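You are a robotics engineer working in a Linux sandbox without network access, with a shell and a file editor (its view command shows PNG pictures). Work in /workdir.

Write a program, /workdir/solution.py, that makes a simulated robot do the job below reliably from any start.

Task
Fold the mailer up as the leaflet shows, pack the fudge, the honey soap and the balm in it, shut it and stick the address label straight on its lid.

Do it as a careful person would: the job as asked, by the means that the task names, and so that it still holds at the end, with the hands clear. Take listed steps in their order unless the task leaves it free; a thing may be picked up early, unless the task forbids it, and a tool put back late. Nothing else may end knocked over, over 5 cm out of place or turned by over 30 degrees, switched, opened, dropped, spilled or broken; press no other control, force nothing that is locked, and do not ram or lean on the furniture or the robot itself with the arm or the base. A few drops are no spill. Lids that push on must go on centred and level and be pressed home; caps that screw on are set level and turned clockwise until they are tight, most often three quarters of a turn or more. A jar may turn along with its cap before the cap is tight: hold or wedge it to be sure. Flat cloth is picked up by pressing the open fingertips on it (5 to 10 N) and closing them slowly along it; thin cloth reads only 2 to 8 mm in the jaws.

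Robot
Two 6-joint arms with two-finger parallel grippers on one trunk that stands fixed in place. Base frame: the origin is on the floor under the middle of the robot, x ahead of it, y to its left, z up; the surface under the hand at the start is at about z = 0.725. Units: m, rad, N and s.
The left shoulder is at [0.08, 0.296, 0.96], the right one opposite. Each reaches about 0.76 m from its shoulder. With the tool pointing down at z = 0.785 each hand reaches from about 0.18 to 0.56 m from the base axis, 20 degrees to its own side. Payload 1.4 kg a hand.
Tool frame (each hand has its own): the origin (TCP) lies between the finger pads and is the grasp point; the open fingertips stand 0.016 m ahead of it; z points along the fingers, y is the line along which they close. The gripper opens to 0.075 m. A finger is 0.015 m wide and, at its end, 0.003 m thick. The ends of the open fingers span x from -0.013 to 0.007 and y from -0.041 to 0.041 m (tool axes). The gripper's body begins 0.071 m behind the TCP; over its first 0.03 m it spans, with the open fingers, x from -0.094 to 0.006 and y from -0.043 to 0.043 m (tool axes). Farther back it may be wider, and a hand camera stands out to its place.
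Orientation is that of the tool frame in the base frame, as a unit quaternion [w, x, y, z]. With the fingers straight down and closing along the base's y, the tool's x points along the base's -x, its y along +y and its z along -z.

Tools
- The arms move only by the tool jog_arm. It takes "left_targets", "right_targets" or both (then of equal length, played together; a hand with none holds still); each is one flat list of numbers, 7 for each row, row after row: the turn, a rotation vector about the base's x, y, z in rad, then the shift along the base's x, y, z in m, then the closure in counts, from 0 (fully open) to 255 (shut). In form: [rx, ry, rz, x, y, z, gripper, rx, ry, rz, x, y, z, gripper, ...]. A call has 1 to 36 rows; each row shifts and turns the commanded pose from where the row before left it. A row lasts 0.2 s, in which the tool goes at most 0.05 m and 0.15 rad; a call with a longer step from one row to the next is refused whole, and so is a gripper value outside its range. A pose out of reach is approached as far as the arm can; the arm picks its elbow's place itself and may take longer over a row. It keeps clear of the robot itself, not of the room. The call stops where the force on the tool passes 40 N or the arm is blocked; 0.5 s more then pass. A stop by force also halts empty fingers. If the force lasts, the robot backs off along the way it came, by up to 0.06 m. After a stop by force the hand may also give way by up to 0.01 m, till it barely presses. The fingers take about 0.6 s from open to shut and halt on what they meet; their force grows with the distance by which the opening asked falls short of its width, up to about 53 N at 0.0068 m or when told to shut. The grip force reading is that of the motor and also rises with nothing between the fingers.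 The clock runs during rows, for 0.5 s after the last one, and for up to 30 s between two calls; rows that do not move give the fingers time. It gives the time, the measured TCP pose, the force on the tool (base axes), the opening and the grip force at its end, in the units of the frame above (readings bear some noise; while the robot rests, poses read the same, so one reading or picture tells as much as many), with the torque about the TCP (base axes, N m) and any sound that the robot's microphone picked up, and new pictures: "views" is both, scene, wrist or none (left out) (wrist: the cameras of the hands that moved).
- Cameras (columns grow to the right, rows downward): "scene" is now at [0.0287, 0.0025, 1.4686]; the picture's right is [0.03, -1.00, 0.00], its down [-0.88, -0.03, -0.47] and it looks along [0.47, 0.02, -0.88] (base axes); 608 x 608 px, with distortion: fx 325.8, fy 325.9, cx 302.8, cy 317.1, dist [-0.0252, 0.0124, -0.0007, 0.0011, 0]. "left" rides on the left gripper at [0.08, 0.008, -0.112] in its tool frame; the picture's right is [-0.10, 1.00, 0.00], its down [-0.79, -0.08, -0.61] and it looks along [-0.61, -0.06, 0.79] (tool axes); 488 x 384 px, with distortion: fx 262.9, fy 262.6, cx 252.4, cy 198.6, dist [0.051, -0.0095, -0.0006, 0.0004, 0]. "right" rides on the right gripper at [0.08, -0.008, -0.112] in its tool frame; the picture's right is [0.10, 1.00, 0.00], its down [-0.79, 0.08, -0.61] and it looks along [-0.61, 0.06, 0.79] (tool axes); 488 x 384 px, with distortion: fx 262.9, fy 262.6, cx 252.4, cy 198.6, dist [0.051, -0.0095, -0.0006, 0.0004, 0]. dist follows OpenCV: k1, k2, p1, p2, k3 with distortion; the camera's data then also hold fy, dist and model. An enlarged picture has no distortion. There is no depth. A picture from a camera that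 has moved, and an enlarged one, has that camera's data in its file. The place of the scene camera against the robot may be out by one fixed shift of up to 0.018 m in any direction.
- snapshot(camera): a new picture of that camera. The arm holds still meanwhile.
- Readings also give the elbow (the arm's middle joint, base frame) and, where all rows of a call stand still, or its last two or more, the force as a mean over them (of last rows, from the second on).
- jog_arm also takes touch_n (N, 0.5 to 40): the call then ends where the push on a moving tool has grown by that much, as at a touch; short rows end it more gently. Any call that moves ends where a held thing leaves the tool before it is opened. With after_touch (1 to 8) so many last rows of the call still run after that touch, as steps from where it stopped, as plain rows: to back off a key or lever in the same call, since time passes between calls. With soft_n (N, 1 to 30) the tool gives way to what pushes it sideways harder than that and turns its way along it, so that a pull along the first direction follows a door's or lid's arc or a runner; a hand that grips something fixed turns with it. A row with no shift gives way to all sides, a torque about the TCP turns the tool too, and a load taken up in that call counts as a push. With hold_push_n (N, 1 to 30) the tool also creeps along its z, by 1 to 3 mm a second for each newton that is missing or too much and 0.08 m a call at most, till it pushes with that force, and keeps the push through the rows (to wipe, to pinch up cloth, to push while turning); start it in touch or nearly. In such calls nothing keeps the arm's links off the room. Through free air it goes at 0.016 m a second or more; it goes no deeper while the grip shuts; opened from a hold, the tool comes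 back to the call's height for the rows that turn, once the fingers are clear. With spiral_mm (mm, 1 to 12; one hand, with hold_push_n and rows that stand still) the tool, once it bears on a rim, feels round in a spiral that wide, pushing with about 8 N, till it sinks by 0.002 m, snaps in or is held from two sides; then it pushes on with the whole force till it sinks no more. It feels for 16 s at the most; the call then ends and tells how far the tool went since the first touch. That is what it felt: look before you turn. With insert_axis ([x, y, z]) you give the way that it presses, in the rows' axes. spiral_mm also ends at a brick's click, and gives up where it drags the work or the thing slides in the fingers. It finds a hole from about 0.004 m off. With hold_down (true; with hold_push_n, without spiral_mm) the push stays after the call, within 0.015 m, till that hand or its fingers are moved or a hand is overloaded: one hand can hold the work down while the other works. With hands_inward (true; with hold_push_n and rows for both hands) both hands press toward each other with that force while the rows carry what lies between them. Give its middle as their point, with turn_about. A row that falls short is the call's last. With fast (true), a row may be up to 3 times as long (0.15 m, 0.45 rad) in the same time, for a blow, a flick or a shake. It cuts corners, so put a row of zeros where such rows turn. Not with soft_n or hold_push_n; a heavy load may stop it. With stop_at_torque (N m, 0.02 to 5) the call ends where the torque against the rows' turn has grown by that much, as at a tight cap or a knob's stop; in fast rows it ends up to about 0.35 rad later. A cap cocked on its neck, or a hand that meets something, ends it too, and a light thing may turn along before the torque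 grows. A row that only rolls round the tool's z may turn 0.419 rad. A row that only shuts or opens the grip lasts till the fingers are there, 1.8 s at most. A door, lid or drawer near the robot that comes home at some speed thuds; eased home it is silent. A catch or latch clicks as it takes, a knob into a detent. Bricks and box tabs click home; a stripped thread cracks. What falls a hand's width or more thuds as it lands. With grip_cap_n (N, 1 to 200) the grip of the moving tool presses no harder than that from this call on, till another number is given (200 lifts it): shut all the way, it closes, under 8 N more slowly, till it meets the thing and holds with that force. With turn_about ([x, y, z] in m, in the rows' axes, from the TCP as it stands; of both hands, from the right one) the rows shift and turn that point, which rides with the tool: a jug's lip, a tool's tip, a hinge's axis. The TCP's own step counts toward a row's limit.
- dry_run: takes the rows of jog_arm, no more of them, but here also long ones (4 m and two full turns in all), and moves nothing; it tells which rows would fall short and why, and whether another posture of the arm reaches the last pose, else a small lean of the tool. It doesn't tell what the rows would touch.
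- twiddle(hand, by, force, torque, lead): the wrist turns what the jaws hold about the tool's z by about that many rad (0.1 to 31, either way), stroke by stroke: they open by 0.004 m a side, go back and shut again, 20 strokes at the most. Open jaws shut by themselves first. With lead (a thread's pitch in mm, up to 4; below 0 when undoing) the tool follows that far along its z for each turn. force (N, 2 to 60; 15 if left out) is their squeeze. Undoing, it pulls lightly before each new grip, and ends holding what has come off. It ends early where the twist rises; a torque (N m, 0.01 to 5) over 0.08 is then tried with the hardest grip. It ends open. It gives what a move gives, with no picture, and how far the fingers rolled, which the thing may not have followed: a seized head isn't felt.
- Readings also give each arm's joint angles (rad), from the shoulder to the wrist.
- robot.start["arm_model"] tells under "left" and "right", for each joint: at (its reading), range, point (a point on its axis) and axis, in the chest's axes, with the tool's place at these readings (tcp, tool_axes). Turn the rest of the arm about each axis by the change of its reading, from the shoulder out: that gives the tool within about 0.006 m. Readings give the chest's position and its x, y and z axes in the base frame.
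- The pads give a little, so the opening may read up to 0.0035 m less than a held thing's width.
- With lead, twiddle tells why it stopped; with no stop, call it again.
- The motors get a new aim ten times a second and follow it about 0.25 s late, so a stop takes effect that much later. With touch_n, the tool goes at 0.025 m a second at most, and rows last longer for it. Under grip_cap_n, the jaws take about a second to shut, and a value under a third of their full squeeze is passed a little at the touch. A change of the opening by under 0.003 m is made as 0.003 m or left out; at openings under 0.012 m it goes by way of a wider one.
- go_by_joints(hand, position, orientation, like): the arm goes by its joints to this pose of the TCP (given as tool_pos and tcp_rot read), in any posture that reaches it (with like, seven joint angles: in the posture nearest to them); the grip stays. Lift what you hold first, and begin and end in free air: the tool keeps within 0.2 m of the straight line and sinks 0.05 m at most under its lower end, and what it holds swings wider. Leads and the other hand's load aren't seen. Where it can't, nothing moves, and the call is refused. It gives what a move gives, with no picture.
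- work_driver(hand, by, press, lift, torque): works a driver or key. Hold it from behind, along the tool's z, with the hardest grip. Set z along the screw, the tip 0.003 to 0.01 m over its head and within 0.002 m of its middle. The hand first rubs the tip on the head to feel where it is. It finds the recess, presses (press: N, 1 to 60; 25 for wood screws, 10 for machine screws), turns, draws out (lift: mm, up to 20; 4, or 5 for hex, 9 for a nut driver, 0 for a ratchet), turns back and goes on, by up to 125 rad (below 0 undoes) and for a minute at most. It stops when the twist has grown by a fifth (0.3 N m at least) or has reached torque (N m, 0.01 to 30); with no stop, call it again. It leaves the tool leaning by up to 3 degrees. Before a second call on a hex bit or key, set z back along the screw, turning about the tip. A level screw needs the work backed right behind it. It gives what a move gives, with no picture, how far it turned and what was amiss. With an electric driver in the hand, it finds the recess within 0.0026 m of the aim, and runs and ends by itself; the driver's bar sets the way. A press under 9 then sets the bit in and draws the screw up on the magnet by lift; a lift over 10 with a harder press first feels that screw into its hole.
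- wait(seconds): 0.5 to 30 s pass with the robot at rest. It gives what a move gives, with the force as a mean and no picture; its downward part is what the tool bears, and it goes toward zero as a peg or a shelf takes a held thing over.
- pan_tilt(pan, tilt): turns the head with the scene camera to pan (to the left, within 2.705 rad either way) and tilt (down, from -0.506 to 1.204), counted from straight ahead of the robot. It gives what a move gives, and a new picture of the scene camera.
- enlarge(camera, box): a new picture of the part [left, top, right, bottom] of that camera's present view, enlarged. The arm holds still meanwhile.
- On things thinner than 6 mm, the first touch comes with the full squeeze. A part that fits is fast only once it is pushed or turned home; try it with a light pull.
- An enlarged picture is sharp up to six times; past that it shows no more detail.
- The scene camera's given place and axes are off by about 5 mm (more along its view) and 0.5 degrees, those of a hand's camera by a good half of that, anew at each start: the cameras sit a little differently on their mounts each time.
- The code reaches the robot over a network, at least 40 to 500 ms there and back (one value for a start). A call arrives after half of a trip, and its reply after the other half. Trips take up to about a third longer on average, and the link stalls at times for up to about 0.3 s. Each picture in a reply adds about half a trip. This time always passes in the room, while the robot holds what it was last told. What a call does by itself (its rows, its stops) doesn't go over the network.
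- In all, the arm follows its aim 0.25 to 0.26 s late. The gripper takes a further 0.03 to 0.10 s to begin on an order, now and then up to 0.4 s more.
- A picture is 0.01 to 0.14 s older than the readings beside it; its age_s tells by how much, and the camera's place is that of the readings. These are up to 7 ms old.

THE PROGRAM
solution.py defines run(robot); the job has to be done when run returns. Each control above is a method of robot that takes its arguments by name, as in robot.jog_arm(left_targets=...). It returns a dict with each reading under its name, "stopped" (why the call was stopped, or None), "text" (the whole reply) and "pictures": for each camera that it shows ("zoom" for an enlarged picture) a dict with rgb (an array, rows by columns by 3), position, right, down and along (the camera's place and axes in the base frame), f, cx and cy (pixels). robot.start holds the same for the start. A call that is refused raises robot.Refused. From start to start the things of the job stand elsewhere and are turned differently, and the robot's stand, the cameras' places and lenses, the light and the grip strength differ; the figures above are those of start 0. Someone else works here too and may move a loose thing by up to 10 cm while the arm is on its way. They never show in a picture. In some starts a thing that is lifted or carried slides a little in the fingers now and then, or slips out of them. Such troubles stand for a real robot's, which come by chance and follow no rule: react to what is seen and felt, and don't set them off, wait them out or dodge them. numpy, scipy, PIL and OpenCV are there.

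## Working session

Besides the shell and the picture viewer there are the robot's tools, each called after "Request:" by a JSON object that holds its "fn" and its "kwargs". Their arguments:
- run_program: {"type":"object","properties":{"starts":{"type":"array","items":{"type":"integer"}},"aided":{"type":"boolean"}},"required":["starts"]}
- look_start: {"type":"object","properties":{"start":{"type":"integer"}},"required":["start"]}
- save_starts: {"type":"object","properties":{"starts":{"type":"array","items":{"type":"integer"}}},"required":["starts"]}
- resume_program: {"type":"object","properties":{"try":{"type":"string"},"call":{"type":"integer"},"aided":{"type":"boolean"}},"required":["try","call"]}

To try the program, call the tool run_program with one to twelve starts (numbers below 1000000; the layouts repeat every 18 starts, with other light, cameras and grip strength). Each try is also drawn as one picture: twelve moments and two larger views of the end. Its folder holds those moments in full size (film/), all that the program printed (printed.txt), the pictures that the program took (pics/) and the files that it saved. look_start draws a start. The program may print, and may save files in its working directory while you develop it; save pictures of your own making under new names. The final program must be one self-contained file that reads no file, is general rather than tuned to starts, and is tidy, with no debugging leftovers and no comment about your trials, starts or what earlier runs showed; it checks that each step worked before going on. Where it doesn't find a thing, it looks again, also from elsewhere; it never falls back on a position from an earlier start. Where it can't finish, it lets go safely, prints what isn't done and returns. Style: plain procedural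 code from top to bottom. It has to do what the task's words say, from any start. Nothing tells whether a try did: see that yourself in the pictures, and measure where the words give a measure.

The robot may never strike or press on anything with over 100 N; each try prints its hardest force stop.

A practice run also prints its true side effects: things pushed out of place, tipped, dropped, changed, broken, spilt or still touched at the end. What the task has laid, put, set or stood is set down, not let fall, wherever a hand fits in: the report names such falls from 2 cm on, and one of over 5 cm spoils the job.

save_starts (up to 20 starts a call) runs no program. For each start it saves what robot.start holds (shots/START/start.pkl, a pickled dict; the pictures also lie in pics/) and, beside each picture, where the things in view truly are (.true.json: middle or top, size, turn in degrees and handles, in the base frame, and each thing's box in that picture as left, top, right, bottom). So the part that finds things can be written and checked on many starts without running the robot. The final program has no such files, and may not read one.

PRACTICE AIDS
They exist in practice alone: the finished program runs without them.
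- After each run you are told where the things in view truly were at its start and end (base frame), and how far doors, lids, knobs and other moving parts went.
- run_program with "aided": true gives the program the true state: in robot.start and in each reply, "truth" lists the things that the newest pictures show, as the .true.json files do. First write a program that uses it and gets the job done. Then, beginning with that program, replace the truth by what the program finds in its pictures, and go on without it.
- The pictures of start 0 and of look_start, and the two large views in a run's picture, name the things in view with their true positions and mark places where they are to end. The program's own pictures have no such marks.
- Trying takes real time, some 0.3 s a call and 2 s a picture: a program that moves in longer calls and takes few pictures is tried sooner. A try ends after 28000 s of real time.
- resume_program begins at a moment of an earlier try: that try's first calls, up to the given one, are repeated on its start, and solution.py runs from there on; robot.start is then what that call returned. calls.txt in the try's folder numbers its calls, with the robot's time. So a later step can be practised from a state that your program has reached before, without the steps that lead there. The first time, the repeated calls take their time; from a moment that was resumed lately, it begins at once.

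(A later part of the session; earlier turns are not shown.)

Request:
{"fn": "run_program", "kwargs": {"starts": [73,74,75,76,77,78,79,80,81,82,83,84], "aided": true}}

```text
start 73: the program ran to its end; ended at 1646 s after 729 calls; force stops 0; side effects: none; picture: runs/153_start73/film.png
truly, at the start (base frame, m): mailer middle [0.337, -0.008, 0.726], turned -115.0 degrees; fudge middle [0.491, 0.413, 0.734], turned 173.0 degrees; mailer inside top [0.341, -0.009, 0.728], turned -115.0 degrees; honey soap middle [0.326, 0.395, 0.734], turned 41.0 degrees; balm middle [0.422, 0.311, 0.734], turned -79.0 degrees; address label middle [0.413, -0.265, 0.8], turned -107.0 degrees; mailer right front ear middle [0.21, -0.075, 0.727], turned to -0.0 degrees (shut 90.0, open 0.0); mailer front wall middle [0.258, 0.03, 0.726], turned to 0.0 degrees (shut 90.0, open 0.0); mailer right outer wall middle [0.284, -0.121, 0.727], turned to 0.0 degrees (shut 90.0, open 0.0); mailer right wall top middle [0.269, -0.152, 0.727], turned to 0.0 degrees (shut 90.0, open 0.0); mailer right inner wall middle [0.255, -0.183, 0.727], turned to 0.0 degrees (shut 90.0, open 0.0); mailer right back ear middle [0.367, -0.149, 0.727], turned to 0.0 degrees (shut 90.0, open 0.0); mailer back wall middle [0.417, -0.045, 0.726], turned to 0.0 degrees (shut 90.0, open 0.0); mailer left inner wall middle [0.42, 0.168, 0.727], turned to 0.0 degrees (shut 90.0, open 0.0); mailer left front ear middle [0.308, 0.133, 0.727], turned to 0.0 degrees (shut 90.0, open 0.0); mailer left wall top middle [0.405, 0.137, 0.727], turned to 0.0 degrees (shut 90.0, open 0.0)
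truly, at the end (base frame, m): mailer middle [0.39, 0.062, 0.726], turned -94.0 degrees; balm middle [0.399, 0.111, 0.737], turned -125.0 degrees; address label middle [0.389, 0.044, 0.789], turned -95.0 degrees; label feeder middle [0.451, -0.277, 0.762], turned -107.0 degrees; mailer left wall top middle [0.397, 0.152, 0.79], turned to 86.7 degrees (shut 90.0, open 0.0); mailer left front ear middle [0.365, 0.154, 0.757], turned to 89.5 degrees (shut 90.0, open 0.0); mailer left outer wall middle [0.397, 0.155, 0.758], turned to 89.6 degrees (shut 90.0, open 0.0); mailer left inner wall middle [0.397, 0.148, 0.759], turned to 92.6 degrees (shut 90.0, open 0.0); mailer left lid wing middle [0.397, 0.142, 0.764], turned to 93.7 degrees (shut 90.0, open 0.0)
truly, parts that move: mailer right front ear turns from 90 (shut) to 0 (open) degrees: -0 at the start, -6.4 to 148.2 on the way, 89.5 at the end; mailer front wall turns from 90 (shut) to 0 (open) degrees: 0 at the start, 0 to 138 on the way, 89.4 at the end; mailer right outer wall turns from 90 (shut) to 0 (open) degrees: 0 at the start, -0.1 to 90.4 on the way, 89.6 at the end; mailer right wall top turns from 90 (shut) to 0 (open) degrees: 0 at the start, 0 to 99.4 on the way, 91.4 at the end; mailer right inner wall turns from 90 (shut) to 0 (open) degrees: 0 at the start, -0.1 to 106.6 on the way, 87.9 at the end; mailer right back ear turns from 90 (shut) to 0 (open) degrees: 0 at the start, -27.3 to 149.7 on the way, 89.5 at the end; mailer back wall turns from 90 (shut) to 0 (open) degrees: 0 at the start, -0.1 to 152.5 on the way, 91 at the end; mailer left inner wall turns from 90 (shut) to 0 (open) degrees: 0 at the start, -0.1 to 109.4 on the way, 92.6 at the end
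FAILED pack the balm stopped in row 6 (left hand): the held thing left the tool; the commanded pose is now the measured o
ALL DONE

start 74: the program ran to its end; ended at 1189 s after 714 calls; force stops 0; side effects: none; picture: runs/153_start74/film.png
truly, at the start (base frame, m): mailer middle [0.371, -0.03, 0.726], turned -70.0 degrees; fudge middle [0.318, 0.319, 0.734], turned 156.0 degrees; mailer inside top [0.375, -0.029, 0.728], turned -70.0 degrees; honey soap middle [0.419, 0.416, 0.734], turned 41.0 degrees; balm middle [0.516, 0.304, 0.734], turned -77.0 degrees; address label middle [0.325, -0.293, 0.8], turned -122.0 degrees; mailer front wall middle [0.289, -0.06, 0.726], turned to 0.0 degrees (shut 90.0, open 0.0); mailer left front ear middle [0.251, 0.048, 0.726], turned to -0.0 degrees (shut 90.0, open 0.0); mailer left outer wall middle [0.329, 0.087, 0.726], turned to -0.0 degrees (shut 90.0, open 0.0); mailer right front ear middle [0.329, -0.168, 0.726], turned to -0.0 degrees (shut 90.0, open 0.0); mailer left wall top middle [0.317, 0.12, 0.726], turned to 0.0 degrees (shut 90.0, open 0.0); mailer left inner wall middle [0.305, 0.152, 0.726], turned to 0.0 degrees (shut 90.0, open 0.0); mailer back wall middle [0.454, 0.0, 0.726], turned to -0.0 degrees (shut 90.0, open 0.0); mailer right outer wall middle [0.414, -0.148, 0.726], turned to -0.0 degrees (shut 90.0, open 0.0); mailer left back ear middle [0.414, 0.107, 0.726], turned to 0.0 degrees (shut 90.0, open 0.0); mailer right wall top middle [0.426, -0.181, 0.726], turned to 0.0 degrees (shut 90.0, open 0.0)
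truly, at the end (base frame, m): mailer middle [0.378, 0.036, 0.726], turned -93.0 degrees; balm middle [0.386, 0.085, 0.737], turned -168.0 degrees; address label middle [0.377, 0.015, 0.789], turned -93.0 degrees; label feeder middle [0.359, -0.315, 0.762], turned -122.0 degrees; mailer left wall top middle [0.383, 0.126, 0.79], turned to 88.6 degrees (shut 90.0, open 0.0); mailer left front ear middle [0.351, 0.127, 0.757], turned to 89.5 degrees (shut 90.0, open 0.0); mailer left outer wall middle [0.383, 0.129, 0.758], turned to 89.6 degrees (shut 90.0, open 0.0); mailer left inner wall middle [0.383, 0.122, 0.759], turned to 90.7 degrees (shut 90.0, open 0.0); mailer left lid wing middle [0.383, 0.116, 0.764], turned to 94.6 degrees (shut 90.0, open 0.0)
truly, parts that move: mailer front wall turns from 90 (shut) to 0 (open) degrees: 0 at the start, 0 to 138 on the way, 89.4 at the end; mailer left front ear turns from 90 (shut) to 0 (open) degrees: -0 at the start, -6.3 to 150 on the way, 89.5 at the end; mailer left outer wall turns from 90 (shut) to 0 (open) degrees: -0 at the start, -0 to 90.5 on the way, 89.6 at the end; mailer right front ear turns from 90 (shut) to 0 (open) degrees: -0 at the start, -6.3 to 150.5 on the way, 89.5 at the end; mailer left wall top turns from 90 (shut) to 0 (open) degrees: 0 at the start, 0 to 98.6 on the way, 88.6 at the end; mailer left inner wall turns from 90 (shut) to 0 (open) degrees: 0 at the start, 0 to 112.7 on the way, 90.7 at the end; mailer back wall turns from 90 (shut) to 0 (open) degrees: -0 at the start, -0.1 to 152.4 on the way, 91.1 at the end; mailer right outer wall turns from 90 (shut) to 0 (open) degrees: -0 at the start, -0 to 90.5 on the way, 89.6 at the end
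ALL DONE

start 75: the program ran to its end; ended at 1644 s after 813 calls; force stops 0; side effects: none; picture: runs/153_start75/film.png
truly, at the start (base frame, m): mailer middle [0.273, -0.121, 0.726], turned -97.0 degrees; fudge middle [0.429, 0.137, 0.734], turned -81.0 degrees; mailer inside top [0.277, -0.121, 0.728], turned -97.0 degrees; honey soap middle [0.207, 0.241, 0.734], turned 128.0 degrees; balm middle [0.36, 0.411, 0.734], turned 176.0 degrees; address label middle [0.34, -0.417, 0.8], turned -118.0 degrees; mailer back wall middle [0.36, -0.131, 0.726], turned to -0.0 degrees (shut 90.0, open 0.0); mailer left back ear middle [0.372, -0.017, 0.726], turned to 0.0 degrees (shut 90.0, open 0.0); mailer left outer wall middle [0.287, 0.004, 0.726], turned to -0.0 degrees (shut 90.0, open 0.0); mailer front wall middle [0.186, -0.11, 0.726], turned to 0.0 degrees (shut 90.0, open 0.0); mailer lid middle [0.446, -0.141, 0.726], turned to -0.0 degrees (shut 90.0, open 0.0); mailer left wall top middle [0.292, 0.038, 0.726], turned to 0.0 degrees (shut 90.0, open 0.0); mailer right back ear middle [0.345, -0.245, 0.726], turned to 0.0 degrees (shut 90.0, open 0.0); mailer left inner wall middle [0.296, 0.072, 0.726], turned to 0.0 degrees (shut 90.0, open 0.0); mailer right outer wall middle [0.258, -0.245, 0.726], turned to -0.0 degrees (shut 90.0, open 0.0); mailer left lid wing middle [0.459, -0.037, 0.726], turned to 0.0 degrees (shut 90.0, open 0.0)
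truly, at the end (base frame, m): mailer middle [0.385, 0.042, 0.726], turned -92.0 degrees; balm middle [0.393, 0.09, 0.737], turned 85.0 degrees; address label middle [0.383, 0.026, 0.789], turned -92.0 degrees; label feeder middle [0.376, -0.436, 0.762], turned -118.0 degrees; mailer left wall top middle [0.388, 0.132, 0.79], turned to 89.4 degrees (shut 90.0, open 0.0); mailer left front ear middle [0.357, 0.134, 0.757], turned to 89.5 degrees (shut 90.0, open 0.0); mailer left outer wall middle [0.389, 0.136, 0.758], turned to 89.6 degrees (shut 90.0, open 0.0); mailer left inner wall middle [0.388, 0.129, 0.759], turned to 89.9 degrees (shut 90.0, open 0.0); mailer left lid wing middle [0.389, 0.122, 0.764], turned to 95.7 degrees (shut 90.0, open 0.0)
truly, parts that move: mailer back wall turns from 90 (shut) to 0 (open) degrees: -0 at the start, -0.1 to 152.1 on the way, 91 at the end; mailer left back ear turns from 90 (shut) to 0 (open) degrees: 0 at the start, -42.2 to 148.5 on the way, 89.5 at the end; mailer left outer wall turns from 90 (shut) to 0 (open) degrees: -0 at the start, -0 to 90.5 on the way, 89.6 at the end; mailer front wall turns from 90 (shut) to 0 (open) degrees: 0 at the start, 0 to 140.7 on the way, 89.3 at the end; mailer lid turns from 90 (shut) to 0 (open) degrees: -0 at the start, -50 to 91.4 on the way, 91.1 at the end; mailer left wall top turns from 90 (shut) to 0 (open) degrees: 0 at the start, 0 to 98.1 on the way, 89.4 at the end; mailer right back ear turns from 90 (shut) to 0 (open) degrees: 0 at the start, -26.3 to 146.8 on the way, 89.5 at the end; mailer left inner wall turns from 90 (shut) to 0 (open) degrees: 0 at the start, 0 to 113.8 on the way, 89.9 at the end
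FAILED make room stopped in row 4 (left hand): the held thing left the tool; the commanded pose is now the measured o
FAILED make room stopped in row 4 (left hand): the held thing left the tool; the commanded pose is now the measured o
FAILED make room stopped in row 17 (left hand): the held thing left the tool; the commanded pose is now the measured 
ALL DONE

start 76: the program ran to its end; ended at 1383 s after 690 calls; force stops 0; side effects: none; picture: runs/153_start76/film.png
truly, at the start (base frame, m): mailer middle [0.419, 0.044, 0.726], turned -95.0 degrees; fudge middle [0.51, 0.509, 0.734], turned 154.0 degrees; mailer inside top [0.423, 0.043, 0.728], turned -95.0 degrees; honey soap middle [0.605, 0.284, 0.734], turned 11.0 degrees; balm middle [0.405, 0.397, 0.734], turned 101.0 degrees; address label middle [0.572, -0.241, 0.8], turned -61.0 degrees; mailer left inner wall middle [0.435, 0.237, 0.726], turned to 0.0 degrees (shut 90.0, open 0.0); mailer left front ear middle [0.342, 0.166, 0.726], turned to -0.0 degrees (shut 90.0, open 0.0); mailer left wall top middle [0.433, 0.203, 0.726], turned to 0.0 degrees (shut 90.0, open 0.0); mailer left outer wall middle [0.43, 0.168, 0.726], turned to -0.0 degrees (shut 90.0, open 0.0); mailer left back ear middle [0.515, 0.151, 0.726], turned to 0.0 degrees (shut 90.0, open 0.0); mailer front wall middle [0.332, 0.051, 0.726], turned to 0.0 degrees (shut 90.0, open 0.0); mailer right inner wall middle [0.403, -0.15, 0.726], turned to 0.0 degrees (shut 90.0, open 0.0); label feeder middle [0.607, -0.221, 0.762], turned -61.0 degrees; mailer right wall top middle [0.405, -0.116, 0.726], turned to 0.0 degrees (shut 90.0, open 0.0); mailer left lid wing middle [0.602, 0.134, 0.726], turned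 to 0.0 degrees (shut 90.0, open 0.0)
truly, at the end (base frame, m): mailer middle [0.381, 0.05, 0.726], turned -91.0 degrees; balm middle [0.388, 0.1, 0.737], turned 9.0 degrees; address label middle [0.381, 0.032, 0.789], turned -91.0 degrees; mailer left wall top middle [0.383, 0.14, 0.79], turned to 87.6 degrees (shut 90.0, open 0.0); mailer left front ear middle [0.351, 0.141, 0.757], turned to 89.5 degrees (shut 90.0, open 0.0); mailer left outer wall middle [0.383, 0.143, 0.758], turned to 89.6 degrees (shut 90.0, open 0.0); mailer left inner wall middle [0.383, 0.136, 0.759], turned to 91.8 degrees (shut 90.0, open 0.0); mailer left lid wing middle [0.384, 0.13, 0.764], turned to 95.4 degrees (shut 90.0, open 0.0)
truly, parts that move: mailer left inner wall turns from 90 (shut) to 0 (open) degrees: 0 at the start, 0 to 113.6 on the way, 91.8 at the end; mailer left front ear turns from 90 (shut) to 0 (open) degrees: -0 at the start, -7.9 to 152.3 on the way, 89.5 at the end; mailer left wall top turns from 90 (shut) to 0 (open) degrees: 0 at the start, 0 to 98.3 on the way, 87.6 at the end; mailer left outer wall turns from 90 (shut) to 0 (open) degrees: -0 at the start, -0.1 to 90.5 on the way, 89.6 at the end; mailer left back ear turns from 90 (shut) to 0 (open) degrees: 0 at the start, -45.4 to 147 on the way, 89.5 at the end; mailer front wall turns from 90 (shut) to 0 (open) degrees: 0 at the start, 0 to 138.7 on the way, 89.4 at the end; mailer right inner wall turns from 90 (shut) to 0 (open) degrees: 0 at the start, 0 to 106.6 on the way, 88.1 at the end; mailer right wall top turns from 90 (shut) to 0 (open) degrees: 0 at the start, 0 to 99.4 on the way, 91.2 at the end
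ALL DONE

start 77: the program ran to its end; ended at 1237 s after 663 calls; force stops 0; side effects: none; picture: runs/153_start77/film.png
truly, at the start (base frame, m): mailer middle [0.306, -0.028, 0.726], turned -120.0 degrees; fudge middle [0.445, 0.267, 0.734], turned 16.0 degrees; mailer inside top [0.309, -0.03, 0.728], turned -120.0 degrees; honey soap middle [0.288, 0.272, 0.734], turned 141.0 degrees; balm middle [0.5, 0.152, 0.734], turned 79.0 degrees; address label middle [0.359, -0.339, 0.8], turned -110.0 degrees; mailer right back ear middle [0.323, -0.171, 0.726], turned to 0.0 degrees (shut 90.0, open 0.0); mailer back wall middle [0.382, -0.072, 0.726], turned to -0.0 degrees (shut 90.0, open 0.0); mailer right lid wing middle [0.404, -0.207, 0.726], turned to 0.0 degrees (shut 90.0, open 0.0); mailer lid middle [0.457, -0.116, 0.726], turned to -0.0 degrees (shut 90.0, open 0.0); mailer right outer wall middle [0.243, -0.137, 0.726], turned to -0.0 degrees (shut 90.0, open 0.0); mailer right wall top middle [0.226, -0.167, 0.726], turned to 0.0 degrees (shut 90.0, open 0.0); mailer left inner wall middle [0.403, 0.14, 0.726], turned to 0.0 degrees (shut 90.0, open 0.0); mailer tuck flap middle [0.528, -0.157, 0.726], turned to -0.0 degrees (shut 90.0, open 0.0); mailer left wall top middle [0.386, 0.11, 0.726], turned to 0.0 degrees (shut 90.0, open 0.0); mailer left front ear middle [0.288, 0.115, 0.726], turned to -0.0 degrees (shut 90.0, open 0.0)
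truly, at the end (base frame, m): mailer middle [0.482, -0.084, 0.726], turned -105.0 degrees; fudge middle [0.478, -0.13, 0.737], turned -16.0 degrees; mailer inside top [0.485, -0.085, 0.728], turned -105.0 degrees; honey soap middle [0.5, -0.081, 0.737], turned 165.0 degrees; balm middle [0.49, -0.024, 0.737], turned -26.0 degrees; address label middle [0.359, -0.339, 0.8], turned -110.0 degrees; label feeder middle [0.397, -0.353, 0.762], turned -110.0 degrees; mailer right lid wing middle [0.508, -0.2, 0.845], turned to -0.8 degrees (shut 90.0, open 0.0); mailer right wall top middle [0.458, -0.171, 0.789], turned to 92.8 degrees (shut 90.0, open 0.0); mailer right outer wall middle [0.457, -0.174, 0.758], turned to 89.6 degrees (shut 90.0, open 0.0); mailer right inner wall middle [0.459, -0.167, 0.758], turned to 86.5 degrees (shut 90.0, open 0.0)
truly, parts that move: mailer right back ear turns from 90 (shut) to 0 (open) degrees: 0 at the start, -26.8 to 147.8 on the way, 89.5 at the end; mailer back wall turns from 90 (shut) to 0 (open) degrees: -0 at the start, -0.1 to 152.3 on the way, 89.9 at the end; mailer right lid wing turns from 90 (shut) to 0 (open) degrees: 0 at the start, -1.4 to 0.3 on the way, -0.8 at the end; mailer lid turns from 90 (shut) to 0 (open) degrees: -0 at the start, -50.1 to 7.6 on the way, 1.4 at the end; mailer right outer wall turns from 90 (shut) to 0 (open) degrees: -0 at the start, -0 to 90.4 on the way, 89.6 at the end; mailer right wall top turns from 90 (shut) to 0 (open) degrees: 0 at the start, -0.3 to 99.4 on the way, 92.8 at the end; mailer left inner wall turns from 90 (shut) to 0 (open) degrees: 0 at the start, -0.1 to 122.9 on the way, 91.8 at the end; mailer tuck flap turns from 90 (shut) to 0 (open) degrees: -0 at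 the start, -1.2 to 110.7 on the way, 71.1 at the end
FAILED fold the left ears and side wall the left back ear did not go round
FAILED pack the balm the left hand does not hold the balm (it is 0.0 mm open)
FAILED pack the balm the left hand cannot reach [503. -23. 830.]
FAILED pack the balm the left hand cannot reach [503. -23. 830.]
FAILED pack the balm the left hand cannot reach [503. -23. 830.]
GAVE UP balm pack the balm

start 78: the program ran to its end; ended at 1455 s after 778 calls; force stops 0; side effects: none; picture: runs/153_start78/film.png
truly, at the start (base frame, m): mailer middle [0.248, 0.053, 0.726], turned -102.0 degrees; fudge middle [0.497, 0.289, 0.734], turned -84.0 degrees; mailer inside top [0.252, 0.052, 0.728], turned -102.0 degrees; honey soap middle [0.257, 0.349, 0.734], turned 101.0 degrees; balm middle [0.32, 0.455, 0.734], turned 98.0 degrees; address label middle [0.489, -0.233, 0.8], turned -116.0 degrees; label feeder middle [0.526, -0.25, 0.762], turned -116.0 degrees; mailer left inner wall middle [0.289, 0.243, 0.726], turned to 0.0 degrees (shut 90.0, open 0.0); mailer left wall top middle [0.282, 0.209, 0.726], turned to 0.0 degrees (shut 90.0, open 0.0); mailer left outer wall middle [0.275, 0.175, 0.726], turned to -0.0 degrees (shut 90.0, open 0.0); mailer left front ear middle [0.188, 0.184, 0.726], turned to -0.0 degrees (shut 90.0, open 0.0); mailer left back ear middle [0.357, 0.147, 0.726], turned to 0.0 degrees (shut 90.0, open 0.0); mailer right lid wing middle [0.396, -0.087, 0.726], turned to 0.0 degrees (shut 90.0, open 0.0); mailer right inner wall middle [0.206, -0.136, 0.726], turned to 0.0 degrees (shut 90.0, open 0.0); mailer left lid wing middle [0.441, 0.118, 0.726], turned to 0.0 degrees (shut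 90.0, open 0.0); mailer right back ear middle [0.307, -0.078, 0.726], turned to 0.0 degrees (shut 90.0, open 0.0)
truly, at the end (base frame, m): mailer middle [0.394, 0.004, 0.726], turned -101.0 degrees; balm middle [0.409, 0.052, 0.737], turned -32.0 degrees; address label middle [0.391, -0.014, 0.789], turned -100.0 degrees; label feeder middle [0.526, -0.25, 0.762], turned -116.0 degrees; mailer left wall top middle [0.411, 0.092, 0.79], turned to 89.4 degrees (shut 90.0, open 0.0); mailer left front ear middle [0.38, 0.098, 0.757], turned to 89.5 degrees (shut 90.0, open 0.0)
truly, parts that move: mailer left inner wall turns from 90 (shut) to 0 (open) degrees: 0 at the start, 0 to 109 on the way, 90 at the end; mailer left wall top turns from 90 (shut) to 0 (open) degrees: 0 at the start, -0.3 to 98.2 on the way, 89.4 at the end; mailer left outer wall turns from 90 (shut) to 0 (open) degrees: -0 at the start, -0.1 to 90.4 on the way, 89.6 at the end; mailer left front ear turns from 90 (shut) to 0 (open) degrees: -0 at the start, -5.7 to 148.9 on the way, 89.5 at the end; mailer left back ear turns from 90 (shut) to 0 (open) degrees: 0 at the start, -42.6 to 147.6 on the way, 89.5 at the end; mailer right lid wing turns from 90 (shut) to 0 (open) degrees: 0 at the start, -4.3 to 161.4 on the way, 93.2 at the end; mailer right inner wall turns from 90 (shut) to 0 (open) degrees: 0 at the start, 0 to 107.4 on the way, 88.1 at the end; mailer left lid wing turns from 90 (shut) to 0 (open) degrees: 0 at the start, 0 to 160.4 on the way, 95.4 at the end
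FAILED make room the left hand does not hold the fudge (it is 0.0 mm open)
ALL DONE

start 79: the program ran to its end; ended at 1249 s after 688 calls; force stops 0; side effects: none; picture: runs/153_start79/film.png
truly, at the start (base frame, m): mailer middle [0.317, -0.015, 0.726], turned -88.0 degrees; fudge middle [0.571, 0.225, 0.734], turned -130.0 degrees; mailer inside top [0.321, -0.014, 0.728], turned -88.0 degrees; honey soap middle [0.409, 0.222, 0.734], turned 0.0 degrees; balm middle [0.288, 0.313, 0.734], turned -154.0 degrees; address label middle [0.558, -0.433, 0.8], turned -54.0 degrees; mailer right front ear middle [0.234, -0.132, 0.726], turned to -0.0 degrees (shut 90.0, open 0.0); mailer right outer wall middle [0.321, -0.14, 0.726], turned to -0.0 degrees (shut 90.0, open 0.0); mailer front wall middle [0.23, -0.017, 0.726], turned to 0.0 degrees (shut 90.0, open 0.0); mailer right wall top middle [0.322, -0.174, 0.726], turned to 0.0 degrees (shut 90.0, open 0.0); mailer right inner wall middle [0.323, -0.209, 0.726], turned to 0.0 degrees (shut 90.0, open 0.0); mailer right back ear middle [0.407, -0.127, 0.726], turned to 0.0 degrees (shut 90.0, open 0.0); mailer back wall middle [0.405, -0.012, 0.726], turned to -0.0 degrees (shut 90.0, open 0.0); mailer left front ear middle [0.227, 0.098, 0.726], turned to -0.0 degrees (shut 90.0, open 0.0); mailer left outer wall middle [0.313, 0.11, 0.726], turned to -0.0 degrees (shut 90.0, open 0.0); mailer right lid wing middle [0.495, -0.115, 0.726], turned to 0.0 degrees (shut 90.0, open 0.0)
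truly, at the end (base frame, m): mailer middle [0.431, -0.041, 0.726], turned -83.0 degrees; balm middle [0.432, 0.007, 0.737], turned 62.0 degrees; address label middle [0.433, -0.058, 0.789], turned -82.0 degrees; label feeder middle [0.59, -0.409, 0.762], turned -54.0 degrees; mailer right wall top middle [0.443, -0.131, 0.79], turned to 89.6 degrees (shut 90.0, open 0.0); mailer right front ear middle [0.411, -0.135, 0.757], turned to 89.5 degrees (shut 90.0, open 0.0); mailer right outer wall middle [0.443, -0.134, 0.758], turned to 89.6 degrees (shut 90.0, open 0.0); mailer right inner wall middle [0.442, -0.127, 0.759], turned to 89.7 degrees (shut 90.0, open 0.0); mailer right lid wing middle [0.442, -0.121, 0.764], turned to 94.3 degrees (shut 90.0, open 0.0)
truly, parts that move: mailer right front ear turns from 90 (shut) to 0 (open) degrees: -0 at the start, -4.7 to 149.2 on the way, 89.5 at the end; mailer right outer wall turns from 90 (shut) to 0 (open) degrees: -0 at the start, -0.1 to 90.4 on the way, 89.6 at the end; mailer front wall turns from 90 (shut) to 0 (open) degrees: 0 at the start, 0 to 137.1 on the way, 89.4 at the end; mailer right wall top turns from 90 (shut) to 0 (open) degrees: 0 at the start, -0.3 to 99 on the way, 89.6 at the end; mailer right inner wall turns from 90 (shut) to 0 (open) degrees: 0 at the start, -0.3 to 112.3 on the way, 89.7 at the end; mailer right back ear turns from 90 (shut) to 0 (open) degrees: 0 at the start, -27 to 150.1 on the way, 89.5 at the end; mailer back wall turns from 90 (shut) to 0 (open) degrees: -0 at the start, -0.1 to 152.5 on the way, 91 at the end; mailer left front ear turns from 90 (shut) to 0 (open) degrees: -0 at the start, -4.7 to 148.3 on the way, 89.5 at the end
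FAILED fold the right side wall the right hand cannot reach [ 435. -235.  906.]
ALL DONE

start 80: the program ran to its end; ended at 1433 s after 726 calls; force stops 0; side effects: none; picture: runs/153_start80/film.png
truly, at the start (base frame, m): mailer middle [0.393, 0.075, 0.726], turned -116.0 degrees; fudge middle [0.512, 0.471, 0.734], turned -160.0 degrees; mailer inside top [0.396, 0.074, 0.728], turned -116.0 degrees; honey soap middle [0.35, 0.381, 0.734], turned -101.0 degrees; balm middle [0.55, 0.348, 0.734], turned 62.0 degrees; address label middle [0.494, -0.265, 0.8], turned -121.0 degrees; mailer right wall top middle [0.323, -0.069, 0.726], turned to 0.0 degrees (shut 90.0, open 0.0); mailer right inner wall middle [0.308, -0.1, 0.726], turned to 0.0 degrees (shut 90.0, open 0.0); mailer right outer wall middle [0.338, -0.037, 0.726], turned to -0.0 degrees (shut 90.0, open 0.0); mailer right front ear middle [0.265, 0.009, 0.726], turned to -0.0 degrees (shut 90.0, open 0.0); mailer right back ear middle [0.421, -0.066, 0.726], turned to 0.0 degrees (shut 90.0, open 0.0); mailer front wall middle [0.314, 0.113, 0.726], turned to 0.0 degrees (shut 90.0, open 0.0); mailer back wall middle [0.472, 0.037, 0.726], turned to -0.0 degrees (shut 90.0, open 0.0); mailer right lid wing middle [0.505, -0.095, 0.726], turned to 0.0 degrees (shut 90.0, open 0.0); mailer lid middle [0.55, 0.0, 0.726], turned to -0.0 degrees (shut 90.0, open 0.0); mailer left front ear middle [0.365, 0.216, 0.726], turned to -0.0 degrees (shut 90.0, open 0.0)
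truly, at the end (base frame, m): mailer middle [0.423, 0.093, 0.726], turned -89.0 degrees; balm middle [0.428, 0.141, 0.737], turned -27.0 degrees; address label middle [0.428, 0.075, 0.789], turned -89.0 degrees; mailer left wall top middle [0.422, 0.183, 0.79], turned to 86.9 degrees (shut 90.0, open 0.0); mailer left front ear middle [0.39, 0.182, 0.757], turned to 89.5 degrees (shut 90.0, open 0.0); label feeder middle [0.529, -0.286, 0.762], turned -121.0 degrees; mailer left outer wall middle [0.422, 0.186, 0.758], turned to 89.6 degrees (shut 90.0, open 0.0); mailer left inner wall middle [0.422, 0.179, 0.759], turned to 92.4 degrees (shut 90.0, open 0.0); mailer left lid wing middle [0.423, 0.172, 0.764], turned to 95.7 degrees (shut 90.0, open 0.0); mailer front wall middle [0.366, 0.092, 0.758], turned to 89.3 degrees (shut 90.0, open 0.0); mailer lid middle [0.424, 0.093, 0.787], turned to 91.3 degrees (shut 90.0, open 0.0); mailer tuck flap middle [0.369, 0.092, 0.757], turned to 88.3 degrees (shut 90.0, open 0.0)
truly, parts that move: mailer right wall top turns from 90 (shut) to 0 (open) degrees: 0 at the start, 0 to 99.4 on the way, 91.6 at the end; mailer right inner wall turns from 90 (shut) to 0 (open) degrees: 0 at the start, -0.1 to 109.7 on the way, 87.8 at the end; mailer right outer wall turns from 90 (shut) to 0 (open) degrees: -0 at the start, -0.1 to 90.4 on the way, 89.6 at the end; mailer right front ear turns from 90 (shut) to 0 (open) degrees: -0 at the start, -22.1 to 149.6 on the way, 89.5 at the end; mailer right back ear turns from 90 (shut) to 0 (open) degrees: 0 at the start, -27.6 to 149.5 on the way, 89.5 at the end; mailer front wall turns from 90 (shut) to 0 (open) degrees: 0 at the start, 0 to 144.4 on the way, 89.3 at the end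; mailer back wall turns from 90 (shut) to 0 (open) degrees: -0 at the start, -0.1 to 152.6 on the way, 91.1 at the end; mailer right lid wing turns from 90 (shut) to 0 (open) degrees: 0 at the start, -1 to 160.4 on the way, 95.3 at the end
ALL DONE

start 81: the program ran to its end; ended at 1756 s after 835 calls; force stops 0; side effects: none; picture: runs/153_start81/film.png
truly, at the start (base frame, m): mailer middle [0.238, 0.126, 0.726], turned -107.0 degrees; fudge middle [0.485, 0.291, 0.734], turned -143.0 degrees; mailer inside top [0.242, 0.125, 0.728], turned -107.0 degrees; honey soap middle [0.392, 0.468, 0.734], turned -57.0 degrees; balm middle [0.295, 0.441, 0.734], turned 144.0 degrees; address label middle [0.39, -0.19, 0.8], turned -124.0 degrees; mailer right back ear middle [0.288, -0.009, 0.726], turned to 0.0 degrees (shut 90.0, open 0.0); mailer right outer wall middle [0.202, 0.007, 0.726], turned to -0.0 degrees (shut 90.0, open 0.0); mailer right wall top middle [0.192, -0.027, 0.726], turned to 0.0 degrees (shut 90.0, open 0.0); mailer back wall middle [0.322, 0.101, 0.726], turned to -0.0 degrees (shut 90.0, open 0.0); mailer right lid wing middle [0.375, -0.025, 0.726], turned to 0.0 degrees (shut 90.0, open 0.0); mailer right inner wall middle [0.182, -0.06, 0.726], turned to 0.0 degrees (shut 90.0, open 0.0); mailer lid middle [0.405, 0.076, 0.726], turned to -0.0 degrees (shut 90.0, open 0.0); mailer left inner wall middle [0.294, 0.312, 0.726], turned to 0.0 degrees (shut 90.0, open 0.0); mailer left wall top middle [0.284, 0.279, 0.726], turned to 0.0 degrees (shut 90.0, open 0.0); mailer front wall middle [0.154, 0.152, 0.726], turned to 0.0 degrees (shut 90.0, open 0.0)
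truly, at the end (base frame, m): mailer middle [0.394, -0.011, 0.726], turned -97.0 degrees; balm middle [0.406, 0.038, 0.737], turned 19.0 degrees; address label middle [0.391, -0.029, 0.789], turned -97.0 degrees; label feeder middle [0.423, -0.212, 0.762], turned -124.0 degrees; mailer right wall top middle [0.382, -0.101, 0.789], turned to 91.2 degrees (shut 90.0, open 0.0)
truly, parts that move: mailer right back ear turns from 90 (shut) to 0 (open) degrees: 0 at the start, -32.4 to 147.1 on the way, 89.5 at the end; mailer right outer wall turns from 90 (shut) to 0 (open) degrees: -0 at the start, -0.1 to 90.4 on the way, 89.6 at the end; mailer right wall top turns from 90 (shut) to 0 (open) degrees: 0 at the start, -0.2 to 99.3 on the way, 91.2 at the end; mailer back wall turns from 90 (shut) to 0 (open) degrees: -0 at the start, -0.1 to 154.8 on the way, 91 at the end; mailer right lid wing turns from 90 (shut) to 0 (open) degrees: 0 at the start, -3.1 to 160.7 on the way, 95.6 at the end; mailer right inner wall turns from 90 (shut) to 0 (open) degrees: 0 at the start, 0 to 110.8 on the way, 88.1 at the end; mailer lid turns from 90 (shut) to 0 (open) degrees: -0 at the start, -53.2 to 91.4 on the way, 91.4 at the end; mailer left inner wall turns from 90 (shut) to 0 (open) degrees: 0 at the start, 0 to 108.3 on the way, 93 at the end
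FAILED raise the back wall the left hand cannot reach [358. 273. 874.]
ALL DONE

start 82: the program ran to its end; ended at 1268 s after 697 calls; force stops 0; side effects: none; picture: runs/153_start82/film.png
truly, at the start (base frame, m): mailer middle [0.356, 0.037, 0.726], turned -87.0 degrees; fudge middle [0.516, 0.345, 0.734], turned 92.0 degrees; mailer inside top [0.36, 0.037, 0.728], turned -87.0 degrees; honey soap middle [0.426, 0.271, 0.734], turned 115.0 degrees; balm middle [0.246, 0.252, 0.734], turned 143.0 degrees; address label middle [0.521, -0.294, 0.8], turned -111.0 degrees; mailer left inner wall middle [0.346, 0.231, 0.726], turned to 0.0 degrees (shut 90.0, open 0.0); mailer left wall top middle [0.348, 0.197, 0.726], turned to 0.0 degrees (shut 90.0, open 0.0); label feeder middle [0.559, -0.309, 0.762], turned -111.0 degrees; mailer left outer wall middle [0.35, 0.162, 0.726], turned to -0.0 degrees (shut 90.0, open 0.0); mailer left front ear middle [0.264, 0.148, 0.726], turned to -0.0 degrees (shut 90.0, open 0.0); mailer left back ear middle [0.437, 0.157, 0.726], turned to 0.0 degrees (shut 90.0, open 0.0); mailer front wall middle [0.269, 0.033, 0.726], turned to 0.0 degrees (shut 90.0, open 0.0); mailer right inner wall middle [0.366, -0.157, 0.726], turned to 0.0 degrees (shut 90.0, open 0.0); mailer left lid wing middle [0.525, 0.152, 0.726], turned to 0.0 degrees (shut 90.0, open 0.0); mailer back wall middle [0.444, 0.042, 0.726], turned to -0.0 degrees (shut 90.0, open 0.0)
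truly, at the end (base frame, m): mailer middle [0.382, 0.042, 0.726], turned -91.0 degrees; balm middle [0.392, 0.093, 0.737], turned 97.0 degrees; address label middle [0.385, 0.023, 0.789], turned -92.0 degrees; label feeder middle [0.559, -0.309, 0.762], turned -111.0 degrees; mailer left wall top middle [0.385, 0.132, 0.79], turned to 88.2 degrees (shut 90.0, open 0.0); mailer left front ear middle [0.353, 0.133, 0.757], turned to 89.5 degrees (shut 90.0, open 0.0); mailer left outer wall middle [0.385, 0.135, 0.758], turned to 89.6 degrees (shut 90.0, open 0.0); mailer left inner wall middle [0.385, 0.128, 0.759], turned to 91.1 degrees (shut 90.0, open 0.0); mailer left lid wing middle [0.386, 0.122, 0.764], turned to 95.1 degrees (shut 90.0, open 0.0)
truly, parts that move: mailer left inner wall turns from 90 (shut) to 0 (open) degrees: 0 at the start, 0 to 108.7 on the way, 91.1 at the end; mailer left wall top turns from 90 (shut) to 0 (open) degrees: 0 at the start, -0.1 to 97.9 on the way, 88.2 at the end; mailer left outer wall turns from 90 (shut) to 0 (open) degrees: -0 at the start, -0 to 90.5 on the way, 89.6 at the end; mailer left front ear turns from 90 (shut) to 0 (open) degrees: -0 at the start, -10.4 to 151.1 on the way, 89.5 at the end; mailer left back ear turns from 90 (shut) to 0 (open) degrees: 0 at the start, -42.4 to 150 on the way, 89.5 at the end; mailer front wall turns from 90 (shut) to 0 (open) degrees: 0 at the start, 0 to 139.9 on the way, 89.3 at the end; mailer right inner wall turns from 90 (shut) to 0 (open) degrees: 0 at the start, 0 to 104.4 on the way, 87.4 at the end; mailer left lid wing turns from 90 (shut) to 0 (open) degrees: 0 at the start, 0 to 161.6 on the way, 95.1 at the end
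ALL DONE

start 83: the program ran to its end; ended at 163 s after 100 calls; force stops 0; side effects: none; picture: runs/153_start83/film.png
truly, at the start (base frame, m): mailer middle [0.336, -0.063, 0.726], turned -81.0 degrees; fudge middle [0.367, 0.269, 0.734], turned 179.0 degrees; mailer inside top [0.34, -0.063, 0.728], turned -81.0 degrees; honey soap middle [0.537, 0.207, 0.734], turned -98.0 degrees; balm middle [0.404, 0.377, 0.734], turned -27.0 degrees; address label middle [0.537, -0.329, 0.8], turned -75.0 degrees; mailer front wall middle [0.25, -0.077, 0.726], turned to 0.0 degrees (shut 90.0, open 0.0); mailer back wall middle [0.423, -0.05, 0.726], turned to -0.0 degrees (shut 90.0, open 0.0); mailer right outer wall middle [0.356, -0.187, 0.726], turned to -0.0 degrees (shut 90.0, open 0.0); mailer right front ear middle [0.269, -0.19, 0.726], turned to -0.0 degrees (shut 90.0, open 0.0); mailer right back ear middle [0.44, -0.163, 0.726], turned to 0.0 degrees (shut 90.0, open 0.0); mailer right wall top middle [0.361, -0.221, 0.726], turned to 0.0 degrees (shut 90.0, open 0.0); mailer left outer wall middle [0.317, 0.06, 0.726], turned to -0.0 degrees (shut 90.0, open 0.0); mailer left front ear middle [0.233, 0.037, 0.726], turned to -0.0 degrees (shut 90.0, open 0.0); mailer left inner wall middle [0.306, 0.128, 0.726], turned to 0.0 degrees (shut 90.0, open 0.0); mailer left back ear middle [0.404, 0.064, 0.726], turned to 0.0 degrees (shut 90.0, open 0.0)
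truly, at the end (base frame, m): mailer middle [0.336, -0.063, 0.726], turned -81.0 degrees; fudge middle [0.326, 0.448, 0.734], turned -135.0 degrees; mailer inside top [0.34, -0.063, 0.728], turned -81.0 degrees; honey soap middle [0.597, 0.141, 0.734], turned -93.0 degrees; balm middle [0.404, 0.377, 0.734], turned -27.0 degrees; address label middle [0.537, -0.329, 0.8], turned -75.0 degrees; mailer right inner wall middle [0.367, -0.255, 0.726], turned to 0.0 degrees (shut 90.0, open 0.0); mailer right wall top middle [0.361, -0.221, 0.726], turned to 0.0 degrees (shut 90.0, open 0.0); mailer right front ear middle [0.269, -0.19, 0.726], turned to -0.0 degrees (shut 90.0, open 0.0); mailer right outer wall middle [0.356, -0.187, 0.726], turned to -0.0 degrees (shut 90.0, open 0.0); label feeder middle [0.577, -0.319, 0.762], turned -75.0 degrees; mailer right back ear middle [0.44, -0.163, 0.726], turned to 0.0 degrees (shut 90.0, open 0.0); mailer left inner wall middle [0.306, 0.128, 0.726], turned to 0.0 degrees (shut 90.0, open 0.0)
truly, parts that move: mailer front wall turns from 90 (shut) to 0 (open) degrees: 0 at the start, 0 to 0 on the way, 0 at the end; mailer back wall turns from 90 (shut) to 0 (open) degrees: -0 at the start, -0 to -0 on the way, -0 at the end; mailer right outer wall turns from 90 (shut) to 0 (open) degrees: -0 at the start, -0 to -0 on the way, -0 at the end; mailer right front ear turns from 90 (shut) to 0 (open) degrees: -0 at the start, -0 to -0 on the way, -0 at the end; mailer right back ear turns from 90 (shut) to 0 (open) degrees: 0 at the start, 0 to 0 on the way, 0 at the end; mailer right wall top turns from 90 (shut) to 0 (open) degrees: 0 at the start, 0 to 0 on the way, 0 at the end; mailer left outer wall turns from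 90 (shut) to 0 (open) degrees: -0 at the start, -0 to -0 on the way, -0 at the end; mailer left front ear turns from 90 (shut) to 0 (open) degrees: -0 at the start, -0 to -0 on the way, -0 at the end
FAILED make room the soap is out of reach
FAILED make room the soap is out of reach
FAILED make room the soap is out of reach
FAILED make room the soap is out of reach
GAVE UP ready make room

start 84: the program ran to its end; ended at 1263 s after 712 calls; force stops 0; side effects: none; picture: runs/153_start84/film.png
truly, at the start (base frame, m): mailer middle [0.326, -0.001, 0.726], turned -81.0 degrees; fudge middle [0.499, 0.432, 0.734], turned 77.0 degrees; mailer inside top [0.33, 0.0, 0.728], turned -81.0 degrees; honey soap middle [0.437, 0.315, 0.734], turned 29.0 degrees; balm middle [0.325, 0.306, 0.734], turned -103.0 degrees; address label middle [0.389, -0.358, 0.8], turned -53.0 degrees; mailer front wall middle [0.24, -0.014, 0.726], turned to -0.0 degrees (shut 90.0, open 0.0); mailer right front ear middle [0.258, -0.128, 0.726], turned to -0.0 degrees (shut 90.0, open 0.0); mailer right outer wall middle [0.345, -0.124, 0.726], turned to -0.0 degrees (shut 90.0, open 0.0); mailer left inner wall middle [0.297, 0.191, 0.726], turned to 0.0 degrees (shut 90.0, open 0.0); mailer right wall top middle [0.351, -0.159, 0.726], turned to 0.0 degrees (shut 90.0, open 0.0); mailer left wall top middle [0.302, 0.157, 0.726], turned to 0.0 degrees (shut 90.0, open 0.0); mailer back wall middle [0.413, 0.013, 0.726], turned to -0.0 degrees (shut 90.0, open 0.0); mailer left front ear middle [0.223, 0.1, 0.726], turned to -0.0 degrees (shut 90.0, open 0.0); mailer right back ear middle [0.43, -0.101, 0.726], turned to 0.0 degrees (shut 90.0, open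 0.0); mailer right inner wall middle [0.356, -0.193, 0.726], turned to 0.0 degrees (shut 90.0, open 0.0)
truly, at the end (base frame, m): mailer middle [0.417, -0.035, 0.726], turned -84.0 degrees; balm middle [0.418, 0.012, 0.737], turned 138.0 degrees; address label middle [0.417, -0.055, 0.789], turned -81.0 degrees; label feeder middle [0.421, -0.334, 0.762], turned -53.0 degrees; mailer right wall top middle [0.426, -0.124, 0.79], turned to 90.0 degrees (shut 90.0, open 0.0); mailer right front ear middle [0.395, -0.128, 0.757], turned to 89.5 degrees (shut 90.0, open 0.0); mailer right outer wall middle [0.427, -0.128, 0.758], turned to 89.6 degrees (shut 90.0, open 0.0); mailer right inner wall middle [0.426, -0.121, 0.759], turned to 89.4 degrees (shut 90.0, open 0.0); mailer right lid wing middle [0.426, -0.115, 0.764], turned to 94.0 degrees (shut 90.0, open 0.0)
truly, parts that move: mailer front wall turns from 90 (shut) to 0 (open) degrees: -0 at the start, -0 to 140.4 on the way, 89.4 at the end; mailer right front ear turns from 90 (shut) to 0 (open) degrees: -0 at the start, -11.3 to 147.9 on the way, 89.5 at the end; mailer right outer wall turns from 90 (shut) to 0 (open) degrees: -0 at the start, -0 to 90.4 on the way, 89.6 at the end; mailer left inner wall turns from 90 (shut) to 0 (open) degrees: 0 at the start, 0 to 110.4 on the way, 90.5 at the end; mailer right wall top turns from 90 (shut) to 0 (open) degrees: 0 at the start, 0 to 99.1 on the way, 90 at the end; mailer left wall top turns from 90 (shut) to 0 (open) degrees: 0 at the start, 0 to 98.1 on the way, 88.9 at the end; mailer back wall turns from 90 (shut) to 0 (open) degrees: -0 at the start, -0.1 to 153 on the way, 91 at the end; mailer left front ear turns from 90 (shut) to 0 (open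) degrees: -0 at the start, -11.3 to 150.3 on the way, 89.5 at the end
FAILED pack the balm the left hand does not hold the balm (it is 9.1 mm open)
ALL DONE
```

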